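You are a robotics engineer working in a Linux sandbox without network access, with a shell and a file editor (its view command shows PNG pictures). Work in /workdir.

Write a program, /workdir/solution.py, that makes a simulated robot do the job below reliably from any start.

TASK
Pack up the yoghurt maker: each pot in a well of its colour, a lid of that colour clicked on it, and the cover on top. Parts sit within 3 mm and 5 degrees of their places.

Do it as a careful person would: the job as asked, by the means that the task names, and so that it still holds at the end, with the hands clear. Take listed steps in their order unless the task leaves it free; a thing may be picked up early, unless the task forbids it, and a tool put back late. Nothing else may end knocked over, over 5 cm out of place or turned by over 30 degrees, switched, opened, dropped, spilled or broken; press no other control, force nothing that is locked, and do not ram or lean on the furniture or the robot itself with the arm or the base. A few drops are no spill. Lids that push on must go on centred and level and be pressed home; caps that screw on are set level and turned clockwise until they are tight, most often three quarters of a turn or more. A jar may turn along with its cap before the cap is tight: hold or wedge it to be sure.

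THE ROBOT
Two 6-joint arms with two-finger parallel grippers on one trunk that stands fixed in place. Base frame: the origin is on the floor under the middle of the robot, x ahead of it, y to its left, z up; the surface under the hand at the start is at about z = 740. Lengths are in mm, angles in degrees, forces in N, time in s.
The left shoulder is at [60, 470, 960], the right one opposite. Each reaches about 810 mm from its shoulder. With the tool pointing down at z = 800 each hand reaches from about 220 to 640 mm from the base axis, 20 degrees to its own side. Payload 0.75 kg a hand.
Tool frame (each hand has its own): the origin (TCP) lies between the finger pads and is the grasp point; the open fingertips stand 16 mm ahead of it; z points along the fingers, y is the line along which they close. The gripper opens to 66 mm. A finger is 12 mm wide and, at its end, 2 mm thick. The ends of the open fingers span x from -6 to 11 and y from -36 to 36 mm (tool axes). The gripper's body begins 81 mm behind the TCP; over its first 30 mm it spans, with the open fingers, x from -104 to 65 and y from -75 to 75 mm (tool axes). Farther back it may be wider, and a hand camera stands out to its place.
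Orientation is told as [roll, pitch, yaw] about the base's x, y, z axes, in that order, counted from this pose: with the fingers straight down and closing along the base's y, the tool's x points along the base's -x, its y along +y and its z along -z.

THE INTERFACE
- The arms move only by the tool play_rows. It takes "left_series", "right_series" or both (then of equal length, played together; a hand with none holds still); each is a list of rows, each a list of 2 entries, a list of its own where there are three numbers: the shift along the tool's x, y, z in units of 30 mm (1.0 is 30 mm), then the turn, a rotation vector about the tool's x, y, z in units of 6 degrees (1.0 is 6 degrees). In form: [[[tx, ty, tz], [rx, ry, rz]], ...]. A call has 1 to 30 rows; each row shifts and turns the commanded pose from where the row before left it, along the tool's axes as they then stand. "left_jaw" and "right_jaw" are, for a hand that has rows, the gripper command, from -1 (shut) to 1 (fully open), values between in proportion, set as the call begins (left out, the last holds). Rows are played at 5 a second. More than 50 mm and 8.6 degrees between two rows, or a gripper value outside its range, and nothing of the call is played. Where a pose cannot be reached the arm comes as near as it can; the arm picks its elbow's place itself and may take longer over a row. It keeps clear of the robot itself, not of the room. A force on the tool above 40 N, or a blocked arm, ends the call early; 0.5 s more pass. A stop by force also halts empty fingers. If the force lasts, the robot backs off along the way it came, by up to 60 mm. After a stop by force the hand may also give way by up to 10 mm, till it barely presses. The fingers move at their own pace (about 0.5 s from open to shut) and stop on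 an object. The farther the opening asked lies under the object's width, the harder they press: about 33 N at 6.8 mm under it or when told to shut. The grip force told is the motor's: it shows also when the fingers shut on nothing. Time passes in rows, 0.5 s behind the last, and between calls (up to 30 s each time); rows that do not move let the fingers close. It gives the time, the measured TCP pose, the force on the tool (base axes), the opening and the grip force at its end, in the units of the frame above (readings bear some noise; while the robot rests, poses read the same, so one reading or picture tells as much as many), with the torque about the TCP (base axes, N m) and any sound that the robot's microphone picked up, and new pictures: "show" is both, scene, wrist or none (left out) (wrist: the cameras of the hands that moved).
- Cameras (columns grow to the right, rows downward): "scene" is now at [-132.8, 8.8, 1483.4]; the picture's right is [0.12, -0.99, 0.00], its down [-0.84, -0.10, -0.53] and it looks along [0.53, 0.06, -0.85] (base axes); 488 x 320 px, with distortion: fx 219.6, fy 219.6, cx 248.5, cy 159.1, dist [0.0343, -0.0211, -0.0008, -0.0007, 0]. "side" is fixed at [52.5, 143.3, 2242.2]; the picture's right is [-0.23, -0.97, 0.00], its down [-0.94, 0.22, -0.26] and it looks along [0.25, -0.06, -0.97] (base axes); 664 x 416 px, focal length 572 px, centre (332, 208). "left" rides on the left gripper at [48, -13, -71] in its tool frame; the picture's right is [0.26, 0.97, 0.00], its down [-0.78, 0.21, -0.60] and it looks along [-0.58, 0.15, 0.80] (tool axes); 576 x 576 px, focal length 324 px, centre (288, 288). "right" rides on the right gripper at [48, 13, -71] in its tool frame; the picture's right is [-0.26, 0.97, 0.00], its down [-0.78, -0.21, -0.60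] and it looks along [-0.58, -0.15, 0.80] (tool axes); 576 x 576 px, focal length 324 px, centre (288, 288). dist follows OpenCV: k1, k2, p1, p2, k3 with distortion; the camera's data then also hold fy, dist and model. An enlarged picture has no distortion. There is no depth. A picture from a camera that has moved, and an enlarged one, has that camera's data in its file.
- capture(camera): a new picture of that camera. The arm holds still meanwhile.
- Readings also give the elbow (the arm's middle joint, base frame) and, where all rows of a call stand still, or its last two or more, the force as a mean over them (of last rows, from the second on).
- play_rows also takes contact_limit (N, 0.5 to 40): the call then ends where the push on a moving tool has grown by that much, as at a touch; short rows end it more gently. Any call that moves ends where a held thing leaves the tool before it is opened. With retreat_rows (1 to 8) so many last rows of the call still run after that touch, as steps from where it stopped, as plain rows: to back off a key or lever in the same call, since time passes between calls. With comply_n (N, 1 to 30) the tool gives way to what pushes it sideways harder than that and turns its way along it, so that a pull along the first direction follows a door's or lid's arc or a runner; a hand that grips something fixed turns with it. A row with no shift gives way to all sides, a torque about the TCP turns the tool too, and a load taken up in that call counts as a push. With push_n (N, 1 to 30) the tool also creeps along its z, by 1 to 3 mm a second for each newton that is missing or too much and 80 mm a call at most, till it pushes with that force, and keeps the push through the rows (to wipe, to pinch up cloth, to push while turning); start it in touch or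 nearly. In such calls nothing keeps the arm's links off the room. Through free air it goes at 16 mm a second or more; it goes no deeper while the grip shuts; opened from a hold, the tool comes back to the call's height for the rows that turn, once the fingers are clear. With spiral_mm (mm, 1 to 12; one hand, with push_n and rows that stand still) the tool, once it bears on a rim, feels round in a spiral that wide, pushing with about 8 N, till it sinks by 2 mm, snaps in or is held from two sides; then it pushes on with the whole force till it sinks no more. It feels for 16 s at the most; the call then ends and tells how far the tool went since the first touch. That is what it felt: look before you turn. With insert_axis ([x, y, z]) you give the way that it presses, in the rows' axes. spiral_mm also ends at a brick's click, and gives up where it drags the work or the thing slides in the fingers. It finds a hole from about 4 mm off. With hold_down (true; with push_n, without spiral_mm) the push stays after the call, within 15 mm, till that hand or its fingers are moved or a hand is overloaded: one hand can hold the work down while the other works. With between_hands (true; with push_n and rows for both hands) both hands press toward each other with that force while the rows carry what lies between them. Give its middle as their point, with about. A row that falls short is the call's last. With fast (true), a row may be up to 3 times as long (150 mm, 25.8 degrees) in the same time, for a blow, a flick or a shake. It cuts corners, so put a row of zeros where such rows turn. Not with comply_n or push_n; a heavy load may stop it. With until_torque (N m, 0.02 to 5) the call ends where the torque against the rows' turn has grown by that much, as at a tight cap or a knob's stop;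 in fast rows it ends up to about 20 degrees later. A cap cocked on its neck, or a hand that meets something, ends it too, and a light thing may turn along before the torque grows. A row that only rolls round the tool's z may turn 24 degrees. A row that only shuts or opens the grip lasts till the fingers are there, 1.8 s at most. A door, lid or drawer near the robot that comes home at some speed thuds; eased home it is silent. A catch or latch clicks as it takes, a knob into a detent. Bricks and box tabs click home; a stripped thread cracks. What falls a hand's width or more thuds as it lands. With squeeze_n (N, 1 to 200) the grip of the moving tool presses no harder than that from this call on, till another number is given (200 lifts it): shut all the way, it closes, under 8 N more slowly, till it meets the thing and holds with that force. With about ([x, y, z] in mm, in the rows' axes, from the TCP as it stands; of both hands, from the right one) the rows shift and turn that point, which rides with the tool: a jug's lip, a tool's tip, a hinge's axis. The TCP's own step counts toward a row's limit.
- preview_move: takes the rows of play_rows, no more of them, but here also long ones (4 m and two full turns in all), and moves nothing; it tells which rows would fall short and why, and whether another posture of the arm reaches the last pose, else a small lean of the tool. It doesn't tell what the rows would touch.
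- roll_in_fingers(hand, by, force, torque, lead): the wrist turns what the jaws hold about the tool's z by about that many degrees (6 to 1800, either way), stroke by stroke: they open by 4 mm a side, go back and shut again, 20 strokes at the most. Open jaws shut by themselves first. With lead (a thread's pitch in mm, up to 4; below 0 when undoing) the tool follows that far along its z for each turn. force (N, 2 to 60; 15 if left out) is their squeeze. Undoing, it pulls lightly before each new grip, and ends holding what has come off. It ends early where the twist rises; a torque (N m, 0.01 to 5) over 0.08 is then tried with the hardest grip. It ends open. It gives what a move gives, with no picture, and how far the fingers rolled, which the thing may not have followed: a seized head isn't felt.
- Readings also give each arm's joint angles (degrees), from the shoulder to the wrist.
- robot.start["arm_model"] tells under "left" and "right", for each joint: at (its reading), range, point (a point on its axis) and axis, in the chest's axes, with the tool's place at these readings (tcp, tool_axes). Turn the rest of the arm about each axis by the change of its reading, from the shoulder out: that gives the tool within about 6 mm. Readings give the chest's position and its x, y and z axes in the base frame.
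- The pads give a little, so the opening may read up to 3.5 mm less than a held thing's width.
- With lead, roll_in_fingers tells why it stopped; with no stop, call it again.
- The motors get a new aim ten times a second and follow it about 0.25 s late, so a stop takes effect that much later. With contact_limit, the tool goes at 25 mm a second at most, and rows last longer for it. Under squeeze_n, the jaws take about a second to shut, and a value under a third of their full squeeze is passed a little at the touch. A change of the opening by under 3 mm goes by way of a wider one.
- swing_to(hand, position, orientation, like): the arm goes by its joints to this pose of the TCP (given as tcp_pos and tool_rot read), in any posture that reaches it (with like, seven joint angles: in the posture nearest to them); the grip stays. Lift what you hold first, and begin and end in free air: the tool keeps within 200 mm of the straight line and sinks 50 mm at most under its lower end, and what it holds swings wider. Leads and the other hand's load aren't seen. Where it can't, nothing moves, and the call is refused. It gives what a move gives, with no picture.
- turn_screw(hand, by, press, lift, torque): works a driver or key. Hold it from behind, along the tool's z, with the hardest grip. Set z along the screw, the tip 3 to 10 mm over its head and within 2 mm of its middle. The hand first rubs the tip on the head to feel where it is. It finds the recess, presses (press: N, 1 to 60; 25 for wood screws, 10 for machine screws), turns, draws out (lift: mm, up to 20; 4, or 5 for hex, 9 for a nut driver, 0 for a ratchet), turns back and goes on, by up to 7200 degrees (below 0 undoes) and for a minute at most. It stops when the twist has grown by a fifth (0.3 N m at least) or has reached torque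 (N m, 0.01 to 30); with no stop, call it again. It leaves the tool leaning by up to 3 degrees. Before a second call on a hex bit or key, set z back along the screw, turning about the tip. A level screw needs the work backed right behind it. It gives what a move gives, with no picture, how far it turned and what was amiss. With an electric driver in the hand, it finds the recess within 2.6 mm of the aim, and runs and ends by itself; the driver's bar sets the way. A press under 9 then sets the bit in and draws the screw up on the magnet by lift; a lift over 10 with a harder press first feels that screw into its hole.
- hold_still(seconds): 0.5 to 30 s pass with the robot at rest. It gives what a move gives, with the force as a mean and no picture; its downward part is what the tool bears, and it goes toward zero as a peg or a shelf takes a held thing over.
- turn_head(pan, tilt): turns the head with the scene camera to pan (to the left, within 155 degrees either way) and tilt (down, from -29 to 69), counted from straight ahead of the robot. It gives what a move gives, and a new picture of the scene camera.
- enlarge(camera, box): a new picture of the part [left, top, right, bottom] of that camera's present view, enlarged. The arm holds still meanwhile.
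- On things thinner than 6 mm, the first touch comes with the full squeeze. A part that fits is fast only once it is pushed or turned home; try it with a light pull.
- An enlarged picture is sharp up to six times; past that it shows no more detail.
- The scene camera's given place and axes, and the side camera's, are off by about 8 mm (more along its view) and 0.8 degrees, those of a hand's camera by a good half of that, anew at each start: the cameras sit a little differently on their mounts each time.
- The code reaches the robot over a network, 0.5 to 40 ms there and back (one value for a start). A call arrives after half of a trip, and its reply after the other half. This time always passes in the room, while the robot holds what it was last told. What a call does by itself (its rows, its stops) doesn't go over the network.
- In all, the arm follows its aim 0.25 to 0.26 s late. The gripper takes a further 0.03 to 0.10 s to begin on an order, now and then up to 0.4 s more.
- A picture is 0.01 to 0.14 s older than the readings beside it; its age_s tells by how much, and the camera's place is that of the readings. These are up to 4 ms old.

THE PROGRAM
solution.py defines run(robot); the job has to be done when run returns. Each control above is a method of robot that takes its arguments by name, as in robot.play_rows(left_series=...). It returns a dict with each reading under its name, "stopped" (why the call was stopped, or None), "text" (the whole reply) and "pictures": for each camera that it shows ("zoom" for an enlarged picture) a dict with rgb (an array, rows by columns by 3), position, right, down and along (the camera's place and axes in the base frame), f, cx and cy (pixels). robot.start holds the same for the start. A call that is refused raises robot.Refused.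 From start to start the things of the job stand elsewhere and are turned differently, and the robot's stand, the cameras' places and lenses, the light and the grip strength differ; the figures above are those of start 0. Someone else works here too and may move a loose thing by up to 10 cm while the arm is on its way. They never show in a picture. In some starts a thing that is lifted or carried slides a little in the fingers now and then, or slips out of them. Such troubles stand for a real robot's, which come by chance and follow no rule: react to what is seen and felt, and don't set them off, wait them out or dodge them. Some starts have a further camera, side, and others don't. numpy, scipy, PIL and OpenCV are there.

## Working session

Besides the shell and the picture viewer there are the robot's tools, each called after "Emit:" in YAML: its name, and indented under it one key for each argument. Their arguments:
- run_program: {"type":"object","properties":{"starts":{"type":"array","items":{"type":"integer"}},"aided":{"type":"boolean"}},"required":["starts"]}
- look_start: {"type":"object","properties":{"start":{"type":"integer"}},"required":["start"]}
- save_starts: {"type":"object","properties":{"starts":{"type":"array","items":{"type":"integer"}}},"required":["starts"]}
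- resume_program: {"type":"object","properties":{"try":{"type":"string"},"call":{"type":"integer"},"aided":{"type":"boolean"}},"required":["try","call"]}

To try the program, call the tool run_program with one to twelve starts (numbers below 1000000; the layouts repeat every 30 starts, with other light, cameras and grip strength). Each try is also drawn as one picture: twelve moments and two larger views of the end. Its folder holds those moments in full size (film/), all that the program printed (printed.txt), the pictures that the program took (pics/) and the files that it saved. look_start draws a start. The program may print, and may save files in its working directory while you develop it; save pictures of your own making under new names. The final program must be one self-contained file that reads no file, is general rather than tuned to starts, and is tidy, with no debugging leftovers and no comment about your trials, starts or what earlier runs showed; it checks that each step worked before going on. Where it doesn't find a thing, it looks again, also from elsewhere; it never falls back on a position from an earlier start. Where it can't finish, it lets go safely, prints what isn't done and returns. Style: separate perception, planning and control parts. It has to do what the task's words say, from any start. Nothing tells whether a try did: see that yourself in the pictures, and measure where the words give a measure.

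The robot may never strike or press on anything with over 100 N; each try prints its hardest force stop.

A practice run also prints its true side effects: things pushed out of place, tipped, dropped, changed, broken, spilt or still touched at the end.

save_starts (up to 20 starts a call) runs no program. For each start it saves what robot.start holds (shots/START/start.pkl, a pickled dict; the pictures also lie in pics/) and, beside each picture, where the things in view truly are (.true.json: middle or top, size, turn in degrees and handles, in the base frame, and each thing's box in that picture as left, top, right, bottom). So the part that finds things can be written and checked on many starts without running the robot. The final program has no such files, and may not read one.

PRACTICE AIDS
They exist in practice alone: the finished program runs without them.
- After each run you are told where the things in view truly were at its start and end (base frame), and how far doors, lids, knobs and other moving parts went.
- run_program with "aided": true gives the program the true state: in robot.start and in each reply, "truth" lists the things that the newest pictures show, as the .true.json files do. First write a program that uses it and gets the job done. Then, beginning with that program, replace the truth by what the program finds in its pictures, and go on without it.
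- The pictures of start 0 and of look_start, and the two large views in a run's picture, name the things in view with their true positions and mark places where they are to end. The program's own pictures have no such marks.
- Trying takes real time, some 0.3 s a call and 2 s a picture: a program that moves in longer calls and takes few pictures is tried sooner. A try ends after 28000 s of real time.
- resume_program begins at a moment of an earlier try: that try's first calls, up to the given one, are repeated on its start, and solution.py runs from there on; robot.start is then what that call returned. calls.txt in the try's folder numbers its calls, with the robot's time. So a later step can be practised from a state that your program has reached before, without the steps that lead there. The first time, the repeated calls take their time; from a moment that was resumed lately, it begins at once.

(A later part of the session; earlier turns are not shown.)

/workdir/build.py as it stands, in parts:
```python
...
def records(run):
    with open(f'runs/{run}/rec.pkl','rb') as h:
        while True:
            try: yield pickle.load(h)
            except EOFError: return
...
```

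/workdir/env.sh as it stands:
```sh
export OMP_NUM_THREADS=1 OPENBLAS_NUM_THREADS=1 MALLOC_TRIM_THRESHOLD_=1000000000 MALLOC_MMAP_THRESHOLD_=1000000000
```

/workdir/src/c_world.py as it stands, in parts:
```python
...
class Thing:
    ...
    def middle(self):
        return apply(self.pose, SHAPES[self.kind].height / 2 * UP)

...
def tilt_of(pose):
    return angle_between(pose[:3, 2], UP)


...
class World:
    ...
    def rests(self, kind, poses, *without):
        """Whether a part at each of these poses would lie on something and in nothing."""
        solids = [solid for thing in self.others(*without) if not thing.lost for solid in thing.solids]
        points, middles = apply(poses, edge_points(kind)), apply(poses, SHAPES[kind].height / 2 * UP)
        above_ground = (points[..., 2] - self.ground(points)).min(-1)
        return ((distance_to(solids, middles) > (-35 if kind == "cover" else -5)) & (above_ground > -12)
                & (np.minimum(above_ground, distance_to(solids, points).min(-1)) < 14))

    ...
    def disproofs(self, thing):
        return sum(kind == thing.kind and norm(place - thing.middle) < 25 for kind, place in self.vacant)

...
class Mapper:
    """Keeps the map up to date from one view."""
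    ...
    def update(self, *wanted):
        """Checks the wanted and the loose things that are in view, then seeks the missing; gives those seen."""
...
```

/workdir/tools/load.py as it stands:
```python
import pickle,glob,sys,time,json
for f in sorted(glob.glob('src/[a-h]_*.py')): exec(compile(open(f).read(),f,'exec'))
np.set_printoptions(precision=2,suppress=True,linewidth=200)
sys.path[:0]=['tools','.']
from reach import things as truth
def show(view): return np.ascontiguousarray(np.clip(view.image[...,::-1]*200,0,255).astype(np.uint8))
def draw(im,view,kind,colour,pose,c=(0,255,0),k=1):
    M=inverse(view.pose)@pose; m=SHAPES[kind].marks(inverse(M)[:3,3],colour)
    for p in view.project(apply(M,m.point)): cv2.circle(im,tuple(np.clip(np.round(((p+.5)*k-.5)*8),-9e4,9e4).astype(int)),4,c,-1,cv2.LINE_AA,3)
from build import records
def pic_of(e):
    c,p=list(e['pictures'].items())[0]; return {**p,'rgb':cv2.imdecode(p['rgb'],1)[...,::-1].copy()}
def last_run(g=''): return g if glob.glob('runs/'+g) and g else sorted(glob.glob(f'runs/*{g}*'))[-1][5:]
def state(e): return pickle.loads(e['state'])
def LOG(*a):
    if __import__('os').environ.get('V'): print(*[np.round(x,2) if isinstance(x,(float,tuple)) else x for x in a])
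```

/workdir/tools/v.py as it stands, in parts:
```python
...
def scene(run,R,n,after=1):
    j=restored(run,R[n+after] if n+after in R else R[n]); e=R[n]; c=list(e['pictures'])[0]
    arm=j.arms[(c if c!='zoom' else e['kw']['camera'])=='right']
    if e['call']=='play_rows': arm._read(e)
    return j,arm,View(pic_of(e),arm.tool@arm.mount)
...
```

```bash
cd /workdir && cat src/c_percep.py
```

```text
# ======================================================================================
# Perception: pictures, and parts fitted to their edges
# ======================================================================================

HUES = np.array([[0.62, -0.21], [0.48, 0.115], [-0.52, 0.02]])
WORK_AREA = np.array([[210.0, -700], [820, 1000]])
OVERHEAD_MM = 1.25


class Sighting(namedtuple("Sighting", "pose weight shown support")):
    """A fitted pose, its weight matrix, the share of the edges open to view, and the share of these found."""

    @property
    def merit(self):
        return self.support * self.shown ** 0.3


def sample(image, pixels):
    flat = pixels.reshape(-1, pixels.shape[-2], 2).astype(np.float32)
    values = cv2.remap(image, flat, None, cv2.INTER_LINEAR, borderMode=cv2.BORDER_REPLICATE)
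    return values.reshape(pixels.shape[:-1] + image.shape[2:])


def chroma(rgb, floor):
    total = rgb.sum(-1) + floor
    return (rgb[..., 0] - rgb[..., 2]) / total, (rgb[..., 1] - (rgb[..., 0] + rgb[..., 2]) / 2) / total


def falling(lines):
    return (lines[:, 4:-12] - lines[:, 12:-4] + lines[:, 6:-10] - lines[:, 10:-6]) / 2


def told_pose(picture):
    axes = np.array([picture["right"], picture["down"], picture["along"]]).T
    return frame(Rotation.from_matrix(axes).as_matrix(), picture["position"])


class Lens:
    """A pinhole camera at a pose."""

    def __init__(self, picture, pose):
        self.pose, self.focal = pose, picture["f"]
        self.centre = np.array([picture["cx"], picture["cy"]]) - 0.5
        self.size = np.array(picture["rgb"].shape[1::-1])

    @property
    def eye(self):
        return self.pose[:3, 3]

    @property
    def matrix(self):
        """Takes directions in the world to homogeneous pixels."""
        return np.c_[np.eye(3, 2) * self.focal, np.r_[self.centre, 1]] @ self.pose[:3, :3].T

    def project(self, points):
        """Pixels of points given in the camera's frame."""
        return points[..., :2] / np.maximum(points[..., 2:], 1e-3) * self.focal + self.centre

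    def pixels(self, points):
        return self.project(apply(inverse(self.pose), points))

    def at_height(self, pixels, z):
        ray = np.insert((pixels - self.centre) / self.focal, 2, 1, axis=-1) @ self.pose[:3, :3].T
        return self.eye + ray * (z - self.eye[2]) / np.minimum(ray[..., 2:], -1e-3)

    def holds(self, pixels, margin=4):
        return ((pixels > margin) & (pixels < self.size - 1 - margin)).all(-1)

    def normals(self, pose, marks):
        """Pixels of the marks of a part at this pose in the camera's frame, and the way out of each edge."""
        pixels = self.project(apply(pose, marks.point))
        along, out = (self.project(apply(pose, marks.point + 0.1 * way)) - pixels for way in (marks.along, marks.out))
        normal = unit(along[:, ::-1] * [1, -1])
        return pixels, normal * np.sign((normal * out).sum(1))[:, None]


class View(Lens):
    """A white-balanced picture with a map of how strongly each colour shows."""

    def __init__(self, picture, pose):
        super().__init__(picture, pose)
        rgb = picture["rgb"].astype(np.float32)
        self._develop(rgb / self._white(rgb))

    def with_image(self, image):
        view = copy(self)
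        view._develop(image)
        return view

    def _develop(self, image):
        self.image, smooth = image, cv2.GaussianBlur(image, (0, 0), 0.7)
        warm, green = chroma(smooth, 0.12)
        self.maps = []
        for hue in HUES:
            way = unit(hue).astype(np.float32)
            along, across = warm * way[0] + green * way[1], abs(green * way[0] - warm * way[1])
            strength = np.clip((along / float(norm(hue)) - 0.15) / 0.5, 0, 1)
            self.maps.append(strength * np.clip((0.3 * along + 0.02 - across) / 0.04, 0, 1))
        palest, brightest = smooth.min(2), smooth.max(2)
        self.maps.append(np.log(palest + 0.04) / 1.8)
        self.maps.append(np.clip((0.45 - brightest) / 0.3, 0, 1))
        self.green = (green > 0.05) & (abs(warm) < 0.15) & (brightest > 0.2)

    @staticmethod
    def _white(rgb):
        pixels = rgb[::3, ::3].reshape(-1, 3)
        warm, green = chroma(pixels, 1)
        grey = pixels[(abs(warm - 0.03) < 0.2) & (abs(green) < 0.035) & (pixels.sum(1) > 90)]
        if len(grey) < 0.01 * len(pixels):
            return np.float32(np.percentile(pixels, 95) + 1)
        return np.median(grey[grey.sum(1) >= np.median(grey.sum(1))], axis=0)

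    def edges(self, kind, pixels, normals, colours, reach):
        """Seeks along each normal where its colour ends; gives the places and which were found.

        Gloss washes colours out, so it also counts where something paler begins, or where glare ends.
        """
        steps = np.arange(-reach - 4, reach + 4.01, 0.5)
        lines = pixels[:, None] + normals[:, None] * steps[:, None]
        level = np.zeros(lines.shape[:2], np.float32)
        for colour in np.unique(colours):
            level[colours == colour] = sample(self.maps[colour], lines[colours == colour])
        fall = falling(level)
        if kind in ("pot", "lid"):
            paling = -falling(sample(self.maps[WHITE], lines)) * (colours != WHITE)[:, None]
            fall = np.maximum(fall, 0.45 * np.tanh(paling / 0.1))
        if kind in ("lid", "cover"):
            dimming = falling(sample(self.image, lines)).max(2) * (sample(self.maps[DARK], lines[:, 14:-2]) < 0.5)
            fall = np.maximum(fall, 0.45 * np.tanh(dimming / 0.3))
        best = np.argmax(fall * np.exp(-0.5 * (steps[8:-8] / (1.2 * reach)) ** 2), axis=1)
        offset, span = steps[8:-8][best], np.arange(-2.5, 2.51, 0.5)
        for _ in range(2):
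            rgb = sample(self.image, pixels[:, None] + normals[:, None] * (offset[:, None] + span)[..., None])
            inside, outside = rgb[:, :2].mean(1, keepdims=True), rgb[:, -2:].mean(1, keepdims=True)
            contrast = inside - outside
            share = np.clip(((rgb - outside) * contrast).sum(2) / ((contrast ** 2).sum(2) + 1e-6), 0, 1)
            offset = offset + np.clip((share[:, 1:] + share[:, :-1]).sum(1) / 4 - 2.5, -1.5, 1.5)
        found = pixels + normals * offset[:, None]
        return found, (fall[np.arange(len(best)), best] > 0.33) & self.holds(found)


def overhead(pictures, pose):
    """Joins pictures taken from one pose into a view of the work area that looks straight down."""
    eye = pose[:3, 3]
    width, height = (np.ptp(WORK_AREA, axis=0)[::-1] / OVERHEAD_MM + 120).astype(int)
    centre = np.array([width, height]) / 2 - (eye[:2] - WORK_AREA.mean(0))[::-1] / OVERHEAD_MM
    total = np.full((height, width, 4), 1e-6, np.float32)
    joined = {"rgb": total, "f": (eye[2] - TABLE_Z) / OVERHEAD_MM, "cx": centre[0], "cy": centre[1]}
    down = Lens(joined, frame([[0, -1, 0], [-1, 0, 0], [0, 0, -1]], eye))
    for picture in pictures:
        lens = Lens(picture, pose @ inverse(told_pose(pictures[0])) @ told_pose(picture))
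        across, along = (np.clip(np.minimum(np.arange(n), np.arange(n)[::-1]), 0, 20) for n in lens.size)
        weighted = np.float32(np.insert(picture["rgb"], 3, 1, axis=2) * np.minimum.outer(along, across)[..., None])
        total += cv2.warpPerspective(weighted, down.matrix @ inverse(lens.matrix), (width, height))
    return View({**joined, "rgb": total[..., :3] / (total[..., 3:] + 1e-3)}, down.pose)


def marks_in_view(lens, kind, colour, pose, hidden):
    """The marks that a camera can see of a part at this pose in its frame, and the trust in all of them."""
    marks = SHAPES[kind].marks(inverse(pose)[:3, 3], colour)
    points = apply(pose, marks.point)
    shows = lens.holds(lens.project(points)) & (points[:, 2] > 20)
    if hidden and shows.any():
        shows &= ~hidden(apply(lens.pose, points), lens.eye)
    return choose(marks, shows), marks.trust.sum()


def filled(view, kind, colour, pose, edge):
    """From 0 to 1: whether enough of a part's colour shows within its edge. A fallen part has to show more."""
    eye = inverse(pose)[:3, 3]
    fallen = (view.pose @ pose)[2, 2] < 0.9 and not (kind == "pot" and unit(eye)[2] > 0.75)
    within = edge + np.linspace(0.1, 0.9, 5)[:, None, None] * (edge.mean(0) - edge)
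    if kind == "pot" and fallen and unit(eye)[2] > -0.5:
        wall = POT_RADIUS * rot(2, heading_of(eye) + np.linspace(-60, 60, 9))[..., 0]
        within = view.project(apply(pose, wall + np.linspace(8, 54, 5)[:, None, None] * UP))
    return min(sample(view.maps[colour], within).mean() / (0.5 if fallen else 0.2), 1)


def fit(view, kind, colour, guess, spread, reach, hidden=None):
    """Fits a part's edges to a view, from a guessed pose in the world.

    spread is the guess's uncertainty as a twist about the part's top, reach how far to seek (mm),
    and hidden(points, eye) tells which points of the world other things hide.
    """
    height = SHAPES[kind].height
    start = pose = inverse(view.pose) @ guess
    about_top = np.eye(6)
    about_top[3, 1], about_top[4, 0] = np.radians([height, -height])
    prior = about_top.T @ np.diag(1 / np.asarray(spread, float) ** 2) @ about_top
    scale = view.focal / max(apply(pose, height * UP)[2], 40)
    reach, last = max(reach * scale, 4), False
    while not last:
        last, reach = reach <= 3, max(round(reach), 3)
        marks, whole = marks_in_view(view, kind, colour, pose, hidden)
        if len(marks.point) < 12:
            return Sighting(guess, None, 0, 0)
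        pixels, normals = view.normals(pose, marks)
        edges, found = view.edges(kind, pixels, normals, marks.colour, reach)
        beside = np.where(found[:, None], edges, pixels) + np.where(marks.colour == WHITE, -2, 4)[:, None] * normals
        clear = sample(view.maps[DARK], beside) < 0.85
        shown = marks.trust[clear].sum()
        points, trust, edges, normals = (field[found & clear] for field in (marks.point, marks.trust, edges, normals))
        if len(points) < 12:
            return Sighting(guess, None, shown / whole, 0)
        noise = np.hypot(0.3, 0.1 * scale) * np.sqrt(max(1, len(points) / 25))
        for _ in range(5):
            seen = apply(pose, points)
            miss = ((view.project(seen) - edges) * normals).sum(1)
            slope = np.c_[normals, -(normals * seen[:, :2]).sum(1) / seen[:, 2]] * view.focal / seen[:, 2:]
            slope = slope @ pose[:3, :3]
            jacobian = np.c_[np.radians(np.cross(points, slope)), slope]
            share = trust / (1 + (miss / (reach / 4)) ** 2) ** 2 / (noise * reach / 3) ** 2
            weight = jacobian.T @ (jacobian * share[:, None])
            pull = jacobian.T @ (miss * share) + prior @ pose_to_twist(inverse(start) @ pose)
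            pose = pose @ twist_to_pose(-np.linalg.solve(weight + prior, pull))
        reach *= 0.62
    matched = trust[abs(miss) < max(1.0, 0.5 * scale)].sum()
    if colour in (RED, YELLOW, BLUE):
        matched *= filled(view, kind, colour, pose, pixels)
    return Sighting(view.pose @ pose, weight, shown / whole, matched / shown)


def match(view, kind, colour, guess, reach, hidden=None):
    """Slides a guessed pose across the line of sight, by up to reach; gives the best score and its pose."""
    pose = inverse(view.pose) @ guess
    depth = apply(pose, SHAPES[kind].height * UP)[2]
    marks, _ = marks_in_view(view, kind, colour, pose, hidden)
    if depth < 30 or len(marks.point) < 12:
        return 0, guess
    marks = choose(marks, slice(None, None, 1 + len(marks.point) // 120))
    pixels, normals = view.normals(pose, marks)
    scale, trust = view.focal / depth, np.maximum(marks.trust, 0.5)
    band = max(1.5, 1.3 * scale)
    steps = np.arange(-reach * scale, reach * scale + band / 2, band * 0.7)
    shifts = grid(steps, steps)[:, None]
    score = -0.03 * (norm(shifts[:, 0]) / (reach * scale)) ** 2
    for colour in np.unique(marks.colour):
        some = marks.colour == colour
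        places = shifts + pixels[some]
        inside, outside = (sample(view.maps[colour], places + way * band * normals[some]) for way in (-1, 1))
        score += (np.clip(inside - outside, -1, 1) * view.holds(places, 0)) @ trust[some] / (trust.sum() + 10)
    return score.max(), shifted(guess, view.pose[:3, :3] @ np.r_[shifts[score.argmax(), 0] / scale, 0])


def align(view, kind, colour, guess, reach, hidden=None):
    return match(view, kind, colour, guess, reach, hidden)[1]


def shortlist(view, kind, colour, guesses, reach, count, hidden=None):
    """The guesses that match best, aligned."""
    matches = [match(view, kind, colour, guess, reach, hidden) for guess in guesses]
    return [pose for _, pose in sorted(matches, key=lambda found: -found[0])[:count]]


def find_fingers(views, tool):
    """Fits the open fingers to the latest of their camera's views.

    A finger's face may gleam in any one picture, but the fingers keep their place while all else changes,
    so each pixel is taken from where it is darkest, or second darkest.
    """
    images = np.sort([view.image for view in views], axis=0)[:2]
    guesses = [shifted(tool, depth * views[-1].pose[:3, 2]) for depth in range(-18, 19, 6)]
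    return max((fit(view, "fingers", DARK, align(view, "fingers", DARK, guess, 14), [0.5] * 3 + [6] * 3, 3)
                for view in map(views[-1].with_image, images) for guess in guesses), key=lambda found: found.merit)


def find_base(view, hidden=None):
    """Searches an overhead view for the pattern of coloured rings."""
    step, z = 3.0, TABLE_Z + RING_Z
    xs, ys = (np.arange(low, high, step) for low, high in WORK_AREA.T)
    pixels = view.pixels(grid(xs, ys, [z])).reshape(len(xs), len(ys), 2)
    radius = norm(grid(range(-14, 15), range(-14, 15))).reshape(29, 29) * step
    ring, around = abs(radius - 30) < 3.5, abs(radius - 38.5) < 3
    kernel = (ring / ring.sum() - around / around.sum()).astype(np.float32)
    rings = [np.pad(cv2.filter2D(sample(tint, pixels), -1, kernel), 30) for tint in view.maps[:3]]
    best = (0, 0, 0)
    for yaw in range(0, 360, 3):
        starts = np.round(WELLS @ rot(2, yaw).T / step).astype(int) + 30
        score = sum(rings[colour][i:i + len(xs), j:j + len(ys)] for (i, j, _), colour in zip(starts, WELL_COLOURS))
        best = max(best, (score.max(), score.argmax(), yaw))
    guess = frame(rot(2, best[2]), [xs[best[1] // len(ys)], ys[best[1] % len(ys)], TABLE_Z])
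    return fit(view, "base", None, guess, [0.5, 0.5, 5, 8, 8, 3], 6, hidden)


def find_boards(view):
    """The green boards in an overhead view, each as a pose and a box."""
    mask = cv2.morphologyEx(view.green.astype(np.uint8), cv2.MORPH_OPEN, np.ones((5, 5)))
    mask = cv2.morphologyEx(mask, cv2.MORPH_CLOSE, np.ones((21, 21)))
    boards = []
    for contour in cv2.findContours(mask, cv2.RETR_EXTERNAL, cv2.CHAIN_APPROX_SIMPLE)[0]:
        if cv2.contourArea(contour) * OVERHEAD_MM ** 2 > 0.15 * BOARD_SIZE[:2].prod():
            points = view.at_height(contour[:, 0], TABLE_Z + BOARD_SIZE[2])
            middle, size, yaw = cv2.minAreaRect(points[:, :2].astype(np.float32))
            boards.append((frame(rot(2, yaw), [*middle, TABLE_Z]), Box.standing(np.r_[size, BOARD_SIZE[2]])))
    return boards
```

```bash
cd /workdir && . ./env.sh; cat > tools/g4.py <<'EOF'
"""g4.py run:n ...: redo a look offline and trace accept/mistaken"""
exec(open('tools/v.py').read().split("if __name__")[0])
last=None; _acc=Mapper.accept; _mis=Mapper.mistaken
def acc(self,found,s):
    r=_acc(self,found,s); print('   accept',r,str(found),found.middle.round(),'tilt %.0f'%tilt_of(found.pose),'shown %.2f sup %.2f'%s[2:],'dis',self.world.disproofs(found),'rests',self.world.rests(found.kind,found.pose)); return r
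def mis(self,t,s):
    r=_mis(self,t,s); r and print('   mistaken',str(t)); return r
Mapper.accept=acc; Mapper.mistaken=mis
for a in sys.argv[1:]:
    run,n=a.split(':'); n=int(n)
    if run!=last: R={e['n']:e for e in records(run)}; last=run
    j,arm,v=scene(run,R,n,0); w=j.world; lost=[t for t in w.things if t.lost]; print(a); Mapper(w,v,.004,arm.solids).update()
    print('  =>',*[f'{t} LOST' if t.lost else f'{t} {t.middle.round()} tilt {tilt_of(t.pose):.0f}' for t in lost])
EOF
timeout 300 python tools/g4.py 046_start3:{291,301,303,305,313,611,623,627,85} 046_start10:227 046_start18:202; ./L 046_start3 | awk '$1>=75 && $1<=95'; ./L 046_start10 | awk '$1>=218 && $1<=236';  ./L 046_start18 | awk '$1>=194 && $1<=212'
```

```text
046_start3:291
   accept False yellow pot [424. 111. 830.] tilt 4 shown 0.98 sup 0.04 dis 0 rests True
   accept False yellow pot [397.  28. 766.] tilt 179 shown 0.74 sup 0.63 dis 0 rests False
   accept False yellow pot [399.  31. 768.] tilt 174 shown 0.73 sup 0.61 dis 0 rests False
   accept False yellow pot [397.  29. 768.] tilt 178 shown 0.76 sup 0.51 dis 0 rests False
   accept False yellow pot [448. 227. 808.] tilt 15 shown 0.97 sup 0.47 dis 0 rests True
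   accept False yellow pot [448. 227. 808.] tilt 15 shown 0.97 sup 0.46 dis 0 rests True
   accept False yellow pot [399.  32. 798.] tilt 30 shown 0.96 sup 0.42 dis 0 rests True
   accept False yellow pot [443. 234. 811.] tilt 24 shown 0.99 sup 0.42 dis 0 rests True
   accept False yellow pot [404.  44. 787.] tilt 162 shown 0.75 sup 0.40 dis 0 rests True
   accept False yellow pot [436. 232. 812.] tilt 118 shown 0.95 sup 0.36 dis 0 rests True
   accept False yellow pot [399.  35. 779.] tilt 11 shown 1.00 sup 0.36 dis 0 rests True
   accept False yellow pot [447. 233. 807.] tilt 117 shown 0.95 sup 0.34 dis 0 rests True
   accept False yellow pot [438. 234. 812.] tilt 118 shown 0.88 sup 0.34 dis 0 rests True
   accept False yellow pot [450. 223. 821.] tilt 123 shown 1.00 sup 0.31 dis 0 rests True
   accept False yellow pot [446. 234. 805.] tilt 122 shown 0.83 sup 0.31 dis 0 rests True
   accept False yellow pot [448. 235. 827.] tilt 128 shown 0.76 sup 0.30 dis 0 rests True
  => yellow pot LOST
046_start3:301
   accept False yellow pot [427. 143. 824.] tilt 7 shown 0.99 sup 0.00 dis 0 rests True
   accept True yellow pot [407.  26. 781.] tilt 162 shown 0.99 sup 0.60 dis 0 rests False
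  => yellow pot [407.  26. 781.] tilt 162
046_start3:303
   accept False yellow pot [443. 141. 830.] tilt 0 shown 0.83 sup 0.00 dis 0 rests True
   accept False yellow pot [402.  38. 789.] tilt 8 shown 1.00 sup 0.31 dis 0 rests True
  => yellow pot LOST
046_start3:305
   accept True yellow pot [483. 136. 825.] tilt 4 shown 0.62 sup 0.63 dis 0 rests False
  => yellow pot [483. 136. 825.] tilt 4
046_start3:313
   accept False yellow pot [467. 159. 826.] tilt 10 shown 0.86 sup 0.01 dis 0 rests True
   accept False yellow lid [397.  30. 755.] tilt 5 shown 0.82 sup 0.35 dis 0 rests True
   accept True yellow pot [397.  34. 783.] tilt 5 shown 1.00 sup 0.80 dis 0 rests False
  => yellow pot [397.  34. 783.] tilt 5
046_start3:611
   accept False yellow pot [406.  32. 786.] tilt 11 shown 1.00 sup 0.21 dis 0 rests True
   accept True yellow pot [410.  35. 784.] tilt 158 shown 0.99 sup 0.64 dis 0 rests False
  => yellow pot [410.  35. 784.] tilt 158
046_start3:623
   accept False yellow pot [406.  32. 785.] tilt 13 shown 1.00 sup 0.18 dis 0 rests True
   accept False yellow pot [406.  27. 787.] tilt 162 shown 0.99 sup 0.58 dis 0 rests True
   accept False yellow pot [401.  41. 810.] tilt 145 shown 0.99 sup 0.52 dis 0 rests False
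   accept False yellow pot [401.  35. 781.] tilt 179 shown 0.85 sup 0.51 dis 0 rests True
   accept False yellow pot [398.  40. 798.] tilt 119 shown 0.99 sup 0.48 dis 0 rests True
   accept False yellow pot [393.  39. 818.] tilt 146 shown 0.97 sup 0.46 dis 0 rests False
   accept False yellow pot [393.  37. 803.] tilt 122 shown 0.93 sup 0.45 dis 0 rests False
   accept False yellow pot [440. 227. 818.] tilt 103 shown 0.15 sup 0.77 dis 0 rests True
   accept False yellow pot [439. 228. 817.] tilt 105 shown 0.14 sup 0.77 dis 0 rests True
  => yellow pot LOST
046_start3:627
   accept False yellow pot [410.  39. 784.] tilt 3 shown 1.00 sup 0.23 dis 0 rests True
   accept True yellow pot [401.  35. 781.] tilt 179 shown 1.00 sup 0.73 dis 0 rests False
  => yellow pot [401.  35. 781.] tilt 179
046_start3:85
   mistaken yellow pot
   accept False yellow pot [511. 126. 828.] tilt 13 shown 0.99 sup 0.77 dis 0 rests True
   accept True yellow pot [445. 237. 809.] tilt 141 shown 0.57 sup 0.71 dis 0 rests False
  => yellow pot [445. 237. 809.] tilt 141
046_start10:227
   accept False yellow pot [422. 305. 827.] tilt 9 shown 1.00 sup 0.00 dis 0 rests True
   accept True yellow pot [619.  78. 779.] tilt 67 shown 0.97 sup 0.80 dis 0 rests False
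  => yellow pot [619.  78. 779.] tilt 67
046_start18:202
   accept True yellow pot [467. 231. 821.] tilt 145 shown 0.63 sup 0.63 dis 0 rests False
  =>
 76 DROPPED yellow pot [510.07 116.15 819.98]
 78 SETBACK staged drop
 83   look 10.2s 4 LOST yellow pot
 85   look 8.9s 9 yellow pot [ 3.3 -7.1 -0.4] yellow pot [-70.8 105.1 -55.8] tilt 144
 85 MOVE left yellow pot None ([504.4  54.4 775. ] 90.00) 12.10 66.00 90.00
 87   look 0.2s 3 UNSEEN yellow pot
 87 SETBACK the yellow pot is not where it was
 91   look 8.2s 6 yellow pot [ 68.5 -90.1  46.8] tilt 13
 91 MOVE left yellow pot 0 False 0.44 66.00 -0.00
 93   look 0.1s 4 yellow pot [0.4 2.  2. ] tilt 13
218   gap 52.30 [ 0.54 -0.86  2.22] [497.78 159.9  747.58] 0.01
220 DROPPED yellow pot [426.22 288.18 854.99]
222 SETBACK staged drop
227   look 4.7s 5 blue lid [-18.5  -8.5   0. ] yellow pot [ 185.  -180.9  -70.4] tilt 70
227 MOVE left yellow pot 4 False 3.96 66.00 -20.00
229   look 0.4s 1 UNSEEN yellow pot
229 SETBACK the yellow pot is not where it was
233   look 3.4s 2 yellow pot [ 16.  -19.7 -19.5] tilt 84
233 MOVE left red pot None ([500. 150. 748.] 0.00) 11.19 66.00 50.00
235   look 0.0s 1 red pot [-0.8  0.4  0.6]
194   in hand [ 0.4  -0.01  0.   -0.02  0.43  0.03] (0.90 0.98) 53.20
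194   look 0.1s 2 base [-0.3 -0.1 -0.1]
195   settled 0 [-0.38 -0.19 -1.74]
196   enter [ 1.08 -0.41 18.07]
197   floor [ 0.8  -0.18  1.27]
202   look 5.5s 4 blue pot [-0.1 -0.  -2.7] yellow pot [-171.5  285.6  -16. ] tilt 145
202   left [-0.02 -0.01 53.84  0.3   1.07 -1.26] True
202 MOVE left yellow pot None ([455.6  54.4 775. ] 90.00) 9.71 66.00 118.00
204   look 5.3s 4 LOST yellow pot UNSEEN yellow pot
204 SETBACK the yellow pot is not where it was
208   look 0.4s 6 yellow pot [ 169.3 -283.5   18. ] tilt 17
208 MOVE right yellow pot None ([480.  30. 748.] 0.00) 9.62 66.00 55.00
211   look 0.1s 2 yellow pot [-0.2  0.9  2.5] tilt 18
```

```bash
cd /workdir && cat src/d_plan.py
```

```text
# ======================================================================================
# Planning
# ======================================================================================

REACH = 601.0  # of the wrist from the shoulder
LIMIT_MARGIN = np.array([7, -0.6, 5, 45, 5, 15])
SAFE_Z = 865.0  # the empty hand travels above this
MOST_OVERHANG = 90.0
BODY_MARGIN = 8.0  # the shape of the gripper's body is known less well than that of its fingers
CLEAR_OF = {"pot": 40.0, "lid": 28.0, "cover": 32.0}  # the rise that takes the fingertips clear of a part
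PITCHES = np.r_[-90, -75, -62, -55:-39:5, -30, -20, -10, 0, 7, 15:45:5, 45:68:2.5, 71, 75, 90]
TURNS = {"pot": np.arange(0, 360, 10), "lid": np.arange(0, 360, 10), "cover": np.array([0, 180])}
WIDTH = {"pot": 2 * POT_RADIUS, "lid": 2 * LID_RADIUS, "cover": HANDLE_SIZE[1]}
GRASP_GAP = {"pot": OPEN_GAP, "lid": OPEN_GAP, "cover": 36.0}
RELEASE_GAP = {"pot": 61.0, "lid": 62.0, "cover": 30.0}
SNUG_PLAY, PINCH_GAP = 4.5, 24.0
IMPOSSIBLE, RELAY_COST, MISHAP_COST = 1e3, 5.0, 1.5

# The arm takes a thing with this grip (the tool's pose in the thing's frame), the fingers this far open,
# and sets it down: on a free spot if one is given, else in its seat at this well.
Move = namedtuple("Move", "cost arm thing grip gap spot well", defaults=[None] * 6)
NO_MOVE = Move(IMPOSSIBLE)


def cheapest(moves):
    return min([NO_MOVE, *moves], key=lambda move: move.cost)


def grips(arm, kind, pose, on_pot=52.0):
    """Tool poses in the frame of a part at this pose, by pitch and by turn about the part's axis."""
    rotation = rot(1, -PITCHES) @ FINGERS_DOWN
    tips = np.array(finger_section(0, 0)) * [1, 0, 1] - GRIP_POINT
    dip = -(rotation @ tips.T)[:, 2].min(1)
    height = {"pot": np.full(len(dip), on_pot), "lid": dip + 2.2, "cover": dip + COVER_SIZE[2] + 2.5}[kind]
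    tools = frame(rotation, height[:, None] * UP - rotation @ GRIP_POINT)
    if kind != "cover":
        tools = np.vstack([tools, overturned(kind) @ tools])
    return turns(arm, kind, pose) @ tools[:, None]


def snug_grips(arm, kind, pose):
    """Grips for tight places, by turn, with their openings: fingertips anywhere on a pot, or a lid's edge pinched."""
    if kind == "pot":
        return [(turned @ frame(position=-4 * UP), WIDTH[kind] + SNUG_PLAY)
                for height in (6, 18, 30, 42, 54) for turned in grips(arm, kind, pose, height)]
    pinches = (frame(rotation, [LID_RADIUS + FINGERTIP_Z - depth, 0, LID_HEIGHT / 2] - 3 * rotation[:, 0])
               for rotation in rot(1, -90) @ rot(2, [-90, 90]) for depth in (10, 5))
    return [*((turned, WIDTH[kind] + SNUG_PLAY) for turned in grips(arm, kind, pose)),
            *((turns(arm, kind, pose) @ pinch, PINCH_GAP) for pinch in pinches)]


def turns(arm, kind, pose):
    """The turns that leave a part's shape as it is; a round part's begin straight away from the shoulder."""
    away = (pose[:3, 3] - arm.kinematics.shoulder) * [1, 1, 0] if abs(pose[2, 2]) > 0.7 else UP
    return frame(rot(2, TURNS[kind] + (kind != "cover") * heading_of(away @ pose[:3, :3])))


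def nearest_turn(kind, pose, like):
    """The pose turned about its axis, as far as the part's shape allows, to be most like another."""
    turn = heading_of((inverse(pose) @ like)[:3, 0])
    return pose @ frame(rot(2, 180 * np.round(turn / 180) if kind == "cover" else turn))


def regripped(thing, planned, grip):
    """The same grip on a thing whose pose has been measured anew."""
    return inverse(thing.pose) @ nearest_turn(thing.kind, thing.pose, planned) @ grip


def sides(kind, spot):
    """The poses of a part that lies on its side on a spot."""
    return [resting(kind, rot(2, yaw) @ rot(1, 90), spot[:3, 3]) for yaw in range(0, 360, 45)]


def withdrawn(tools, distance):
    """Tool poses moved up, square to the fingers' closing line, so that these slide off what is between them."""
    closing = tools[..., :3, 1]
    return shifted(tools, distance * unit(UP - closing * closing[..., 2:]))


def lean_cost(lean, seating):
    """A part goes into the base best from a hand that stands upright."""
    scale, limit = (22, 41) if seating else (64, 76)
    return (lean / scale) ** 2 + IMPOSSIBLE * (lean > limit)


def least_lean(arm, points):
    """About how far the hand must lean out to reach these points of the table."""
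    span = norm(points[..., :2] - arm.kinematics.shoulder[:2])
    return np.degrees(np.arcsin(np.clip((span - 582) / 208, 0, 1)))


def joint_strain(arm, tools):
    """How awkward each series of close tool poses is for the arm."""
    joints, wrist = arm.kinematics.inverse(tools) - arm.offsets, arm.kinematics.wrist(tools)
    low, high = arm.kinematics.limits.T
    possible = ((joints > low + LIMIT_MARGIN) & (joints < high - LIMIT_MARGIN)).all(-1)
    possible &= (abs(joints[..., 0]) < 110) & (joints[..., 4] > 5)
    possible &= (norm(wrist) < REACH) & (norm(wrist[..., :2]) > 150)
    strain = ((joints[..., 3] / 60) ** 2 + (joints[..., 5] / 110) ** 2 + np.exp((norm(wrist) - 594) / 6)
              + np.maximum(25 - joints[..., 4], 0) / 10 + np.maximum(joints[..., [1, 2]] - [66, 150], 0).sum(-1) / 2)
    smooth = np.ptp(joints[..., [3, 5]], axis=-2).max(-1) < 50
    return np.where(possible.all(-1) & smooth, strain.max(-1), IMPOSSIBLE)


def stations(tools):
    """The poses on the way down to each of these."""
    return np.stack([withdrawn(tools, distance) for distance in (0, 14, 35, 70)], axis=-3)


def posture_cost(arm, tools, seating):
    lean = np.degrees(np.arccos(np.clip(-tools[..., 2, 2], -1, 1)))
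    return (joint_strain(arm, stations(tools)) + lean_cost(lean, seating)
            + IMPOSSIBLE * (abs(tools[..., 2, 1]) > 0.6))


def clearance(solids, points, ceiling):
    """How far the points are from the solids; those above the ceiling count as clear."""
    room, low = np.full(points.shape[:-1], 50.0), points[..., 2] < ceiling
    room[low] = distance_to(solids, points[low])
    return room


def within_reach(kinematics, tools):
    """The tool poses, drawn in toward the shoulder as far as the arm needs."""
    wrist = kinematics.wrist(tools)
    excess = np.maximum(norm(wrist[..., :2]) - np.sqrt(np.maximum(REACH ** 2 - wrist[..., 2] ** 2, 0)), 0)
    return shifted(tools, -excess[..., None] * unit(wrist * [1, 1, 0]))


def swept(kinematics, start, end, anchor, places):
    """Tool poses that take a point of the tool along these places, the wrist turning evenly from start to end.

    Where the way makes the forearm steeper, the hand bows with it, so that the wrist never straightens and flips.
    """
    even = np.linspace(kinematics.inverse(start), kinematics.inverse(end), len(places))
    tools, outward = kinematics.forward(even), rot(2, kinematics.bearing(places))
    attitude = rot(2, -kinematics.bearing(apply(tools, anchor))) @ tools[:, :3, :3]
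    unbowed = frame(outward @ attitude, places - outward @ attitude @ anchor)
    steeper = (kinematics.inverse(unbowed) - even)[:, 1:3].sum(1)
    spare = np.maximum(even[:, 4] * np.cos(np.radians(even[:, 3])) - 14, 0)
    rotation = outward @ rot(1, np.maximum(steeper - spare, 0)) @ attitude
    return frame(rotation, places - rotation @ anchor)


def legs_by(kinematics, start, across, end):
    """The joint paths up from a pose, along a series of poses, and down to a pose."""
    across = within_reach(kinematics, across)
    up, down = (frame(pose[:3, :3], np.linspace(pose[:3, 3], top[:3, 3], 10))
                for pose, top in ((start, across[0]), (end, across[-1])))
    joints = np.unwrap(kinematics.inverse(np.vstack([up, across, down[::-1]])), period=360, axis=0)
    return np.split(joints, [len(up), -len(down)])


def flight(arm, tool):
    """The way of the empty hand: up, straight across above everything, and down to the tool pose."""
    kinematics, wrist = arm.kinematics, -arm.kinematics.hand * UP
    across = swept(kinematics, arm.tool, tool, wrist, np.linspace(apply(arm.tool, wrist), apply(tool, wrist), 25))
    lift = np.maximum(SAFE_Z - apply(across, hand_points(arm.gap))[..., 2].min(1), 0)
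    return legs_by(kinematics, arm.tool, shifted(across, lift[:, None] * UP), tool)


def parked(kinematics):
    """High above the shoulder, where the hand is out of the other's way and hides nothing."""
    return frame(rot(1, -25) @ FINGERS_DOWN, kinematics.shoulder + [300, 0, 215])


class Planner:
    """Chooses arms, grips, places and ways that keep the hand clear of what the map holds."""

    def __init__(self, world, arms):
        self.world, self.arms = world, arms
        self.mishaps = {arm: [] for arm in arms}  # the tool's poses when steps failed

    def wariness(self, arm, tools):
        """The cost of tool poses much like those in which a step has failed before."""
        changes = (inverse(failed) @ tools for failed in self.mishaps[arm])
        return sum(MISHAP_COST * (norm(change[:, :3, 3]) < 70) * (norm(change[:, :3, :3] - np.eye(3)).max(1) < 0.25)
                   for change in changes)

    def edge_cost(self, points):
        """The cost of the hand's points sticking out over the table's edges, or over the robot's own stand."""
        overhang = self.world.overhang(points).max(-1)
        fouls = ((points[..., 0] < STAND_FRONT) & (points[..., 2] < STAND_TOP + 20)).any(-1)
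        return (np.maximum(overhang - 20, 0) / 35) ** 2 + IMPOSSIBLE * ((overhang > MOST_OVERHANG) | fouls)

    def strain(self, arm, thing, pose, grip, gap, seating=False):
        """The cost of coming down to a thing at this pose with each grip, the fingers this far apart."""
        tools = pose @ grip
        cost = posture_cost(arm, tools, seating) + self.wariness(arm, tools)
        possible = cost < IMPOSSIBLE
        if possible.any():
            hand = hand_points(gap)
            points = apply(stations(tools[possible]), hand)
            near = [solid for solid in self.world.solids(thing) if distance_to([solid], pose[:3, 3]) < 230]
            room = clearance(near, points, SAFE_Z).min(1)
            leeway = (room - BODY_MARGIN * (hand[:, 2] < -40)).min(1)
            floor = min(TABLE_Z, apply(pose, edge_points(thing.kind))[:, 2].min())
            height = (points[:, 0, :, 2] - floor - (hand[:, 2] < -20) * (BOARD_SIZE[2] + 5)).min(1)
            boards = clearance(self.world.boards, points[:, 0], TABLE_Z + BOARD_SIZE[2] - 2).min(1)
            cost[possible] += (IMPOSSIBLE * ((room.min(1) < 1.5) | (height < 0)) + self.edge_cost(points[:, 0])
                               + 6 * np.exp(-np.maximum(leeway, -6) / 4) + 5 * np.exp(-boards / 5))
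        return cost

    def transfer(self, thing, start, goal, seating):
        """The best way for either arm to take a thing from start to goal."""
        options = []
        for arm in self.arms:
            taking, putting = (grips(arm, thing.kind, pose) for pose in (start, goal))
            least = posture_cost(arm, start @ taking, False).min(1) + posture_cost(arm, goal @ putting, seating).min(1)
            options += zip(least, [arm] * len(least), taking, putting)
        best = NO_MOVE
        for least, arm, taking, putting in sorted(options, key=lambda option: option[0]):
            if least >= best.cost:
                break
            cost = (self.strain(arm, thing, start, taking, GRASP_GAP[thing.kind])
                    + self.strain(arm, thing, goal, putting, RELEASE_GAP[thing.kind], seating).min())
            best = cheapest([best, Move(cost.min(), arm, thing, taking[cost.argmin()], GRASP_GAP[thing.kind])])
        return best

    def relay(self, thing, spot, goal, seating):
        """The move to a spot from which the thing can be taken on to a goal, at the cost of both."""
        onward = self.transfer(thing, spot, goal, seating).cost + RELAY_COST
        first = self.transfer(thing, thing.pose, spot, False) if onward < IMPOSSIBLE else NO_MOVE
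        return first._replace(cost=first.cost + onward, spot=spot)

    def packing(self, thing, well):
        """The next move that brings a thing to its seat: straight there, by a relay, or turning it up by halves."""
        seat = self.world.seat(thing.kind, well)
        best = self.transfer(thing, thing.pose, seat, True)._replace(well=well)
        if best.cost >= IMPOSSIBLE and self.transfer(thing, thing.pose, thing.pose, False).cost >= IMPOSSIBLE:
            return NO_MOVE
        for tried, spot in enumerate(self.spots(thing, seat)):
            if best.cost < RELAY_COST + (2 if tried < 3 else 10):
                return best
            best = cheapest([best, self.relay(thing, spot, seat, True)])
        if best.cost >= IMPOSSIBLE and thing.fallen and thing.kind != "cover":
            return self.turning(thing, seat)
        return best

    def turning(self, thing, seat):
        """The move that lays a fallen part on its side in such a way that it can be stood up next."""
        best = NO_MOVE
        for tried, spot in enumerate(self.spots(thing, seat)):
            if tried < 3 or best.cost >= IMPOSSIBLE:
                best = cheapest([best, *(self.relay(thing, side, spot, False) for side in sides(thing.kind, spot))])
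        return best

    def freeing(self, thing):
        """The move that takes a part out of a tight place, by any grip that there is just room for."""
        kind, takes = thing.kind, []
        for arm in self.arms:
            for turned, gap in snug_grips(arm, kind, thing.pose):
                cost = self.strain(arm, thing, thing.pose, turned, gap)
                takes.append(Move(cost.min(), arm, thing, turned[cost.argmin()], gap))
        spots = [spot for spot in self.spots(thing, self.world.base.pose) if norm(spot[:3, 3] - thing.middle) > 80]
        goals = [(0.5 * rank + RELAY_COST * tilt_of(goal) / 90, goal) for rank, spot in enumerate(spots)
                 for goal in (spot, *sides(kind, spot), resting(kind, rot(0, 180), spot[:3, 3]))]
        best = NO_MOVE
        for take in sorted(takes, key=lambda take: take.cost)[:24]:
            for extra, goal in goals:
                if take.cost + extra < best.cost:
                    putting = turns(take.arm, kind, goal) @ take.grip
                    extra += self.strain(take.arm, thing, goal, putting, RELEASE_GAP[kind]).min()
                    best = cheapest([best, take._replace(cost=take.cost + extra, spot=goal)])
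        return best

    def spots(self, thing, seat):
        """Free, flat places between a thing and its seat, well in from the table's edges; the best first."""
        world, radius = self.world, norm(edge_points(thing.kind)[:, :2]).max()
        places = grid(np.arange(260, world.base.pose[0, 3] + 101, 10), np.arange(*WORK_AREA[:, 1], 10), [TABLE_Z])
        places = places[beyond(world.table, places) < 20 - radius]
        ground = world.ground(places[:, None] + spokes(12) * 42)
        places[:, 2] = ground[:, 0]
        room = distance_to(world.solids(thing), places + 5 * UP) - radius
        cost = (4 * np.exp(-np.maximum(room, 0) / 20) + 4 * np.exp(beyond(world.table, places) / 50)
                + IMPOSSIBLE * ((np.ptp(ground, axis=1) > 0) | (room < 18)))
        for end, seating, weight in ((thing.middle, False, 2), (seat[:3, 3], True, 1)):
            leans = np.array([np.maximum(least_lean(arm, places), least_lean(arm, end)) for arm in self.arms])
            cost += norm(places - end) / 500 + weight * lean_cost(np.minimum(leans, 75), seating).min(0)
        for _ in range(12):
            if len(cost) and cost.min() < IMPOSSIBLE:
                place = places[cost.argmin()]
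                cost = cost + IMPOSSIBLE * (norm(places - place) < 45)
                yield frame(rot(2, heading_of(thing.pose[:3, 0])), place)

    def next_move(self):
        """Deals first with what lies astray on the base, then fills the wells that are hardest to reach."""
        world, kind = self.world, self.world.stage()
        loose = [thing for thing in world.things if thing.kind == kind and not (thing.packed or thing.lost)]
        wells = sorted(world.open_wells(kind), key=lambda well: -min(
            norm(world.seat(kind, well)[:3, 3] - arm.kinematics.shoulder) for arm in self.arms))
        strays = [thing for thing in loose if world.on_base(thing)]
        for things in (strays, loose):
            for well in wells:
                room = apply(world.seat(kind, well), edge_points(kind))
                in_the_way = {stray for stray in strays if distance_to(stray.solids, room).min() <= 0}
                move = cheapest(self.packing(thing, well) for thing in things
                                if (well is None or thing.colour == WELL_COLOURS[well]) and in_the_way <= {thing})
                if move.cost < IMPOSSIBLE:
                    return move
            move = cheapest(self.freeing(thing) for thing in things if kind != "cover")
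            if move.cost < IMPOSSIBLE:
                return move
        return NO_MOVE

    def setting_down(self, arm, goal):
        """The goal, turned about its axis as best suits the grip that the arm has; None if no turn does."""
        turned = turns(arm, arm.load.kind, goal)
        cost = self.strain(arm, arm.load, goal, turned @ arm.grip, RELEASE_GAP[arm.load.kind])
        return goal @ turned[cost.argmin()] if cost.min() < IMPOSSIBLE else None

    def lookout(self, arm, tool):
        """A pose back from this one, with much the same turn, from which the camera sees between the fingers."""
        leans, backs = grid(np.arange(-45, 46, 7.5), [0, 65, 110, 170]).T
        shares = np.array([0, 0.3, 0.6, 1])[:, None]
        tools = tool @ frame(rot(1, shares * leans)) @ frame(position=-(shares * backs)[..., None] * UP)
        points = apply(tools, hand_points(OPEN_GAP))
        room = np.minimum(clearance(self.world.solids(), points, SAFE_Z), points[..., 2] - TABLE_Z).min(-1)
        cost = (joint_strain(arm, np.swapaxes(tools, 0, 1)) + self.edge_cost(points[-1])
                + (leans / 20) ** 2 + abs(backs - 65) / 20 + 3 * (1 + tools[-1, :, 2, 2])
                + IMPOSSIBLE * (room.min(0) < np.minimum(room[0], 8) - 1))
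        return tools[-1, cost.argmin()] if cost.min() < IMPOSSIBLE else tool

    def viewpoint(self, arm, target, distance, pitch, turn):
        """A tool pose from which the hand's camera sees the target, leaning out or standing back as need be."""
        for extra in range(0, 70, 10):
            rotation = rot(2, arm.kinematics.bearing(target)) @ rot(1, -pitch - extra) @ FINGERS_DOWN @ rot(2, turn)
            sights = np.arange(distance, distance + 300, 20)[:, None] * unit(np.array([0, -0.15, 1]))
            tools = frame(rotation, target - apply(arm.mount, sights) @ rotation.T)
            points = apply(tools, hand_points(OPEN_GAP))
            good = ((joint_strain(arm, tools[:, None]) < IMPOSSIBLE) & (points[..., 2].min(1) > SAFE_Z)
                    & (self.world.overhang(points).max(1) < MOST_OVERHANG - 30))
            if good.any():
                return tools[good][0]
        return None

    def lane(self, arm, start, end, radius):
        """The way across the table for a load's middle: round things rather than over them, away from the edges."""
        world = self.world
        nodes = np.vstack([start[:2], end[:2], grid(*(np.arange(low, high, 12) for low, high in WORK_AREA.T))])
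        span, outside = norm(nodes - arm.kinematics.shoulder[:2]), beyond(world.table, nodes)
        height = world.relief(nodes, radius + 18, arm.load) - TABLE_Z
        cost = (1 + height / 12 + 8 * np.exp(np.minimum(outside, 60) / 30)
                + 50 * ((span > max(*span[:2], 560) + 5) | (span < min(*span[:2], 330) - 5)))
        a, b = KDTree(nodes).query_pairs(28, output_type="ndarray").T
        graph = csr_matrix(((norm(nodes[a] - nodes[b]) + 0.1) * (cost[a] + cost[b]), (a, b)), (len(nodes),) * 2)
        onward, way = dijkstra(graph, directed=False, indices=1, return_predecessors=True)[1], [0]
        while way[-1] != 1:
            way.append(onward[way[-1]])
        run = np.r_[0, np.cumsum(norm(np.diff(nodes[way], axis=0)) + 1e-3)]
        places = resampled(nodes[way], run, np.linspace(0, run[-1], 16 + int(run[-1] / 8)))
        chord = np.linspace(start, end, len(places))
        bulge = np.pad(places - chord[:, :2], ((10, 10), (0, 0)), "reflect", reflect_type="odd")
        return chord + np.insert(gaussian_filter1d(bulge, 2.0, axis=0)[10:-10], 2, 0, axis=1)

    def carriage(self, arm, tool):
        """The way of a loaded hand to a tool pose, no higher than the things below call for."""
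        kind, load = arm.load.kind, inverse(arm.grip)
        body, anchor = apply(load, edge_points(kind)), apply(load, SHAPES[kind].height / 2 * UP)
        places = self.lane(arm, apply(arm.tool, anchor), apply(tool, anchor), norm(edge_points(kind)[:, :2]).max())
        across = within_reach(arm.kinematics, swept(arm.kinematics, arm.tool, tool, anchor, places))
        places = apply(across, anchor)
        points = apply(across, np.vstack([body, hand_points(arm.gap)]))
        relief = self.world.relief(points, 9, arm.load)
        needed = places[:, 2] + (relief + np.where(relief > TABLE_Z + 30, 24, 16) - points[..., 2]).max(1)
        needed[[0, -1]] = np.maximum(needed, places[:, 2])[[0, -1]]
        run = np.r_[0, np.cumsum(norm(np.diff(places[:, :2], axis=0)) + 1)]
        heights = (needed - 1.2 * abs(run[:, None] - run)).max(1)
        return legs_by(arm.kinematics, arm.tool, shifted(across, (heights - places[:, 2])[:, None] * UP), tool)
```

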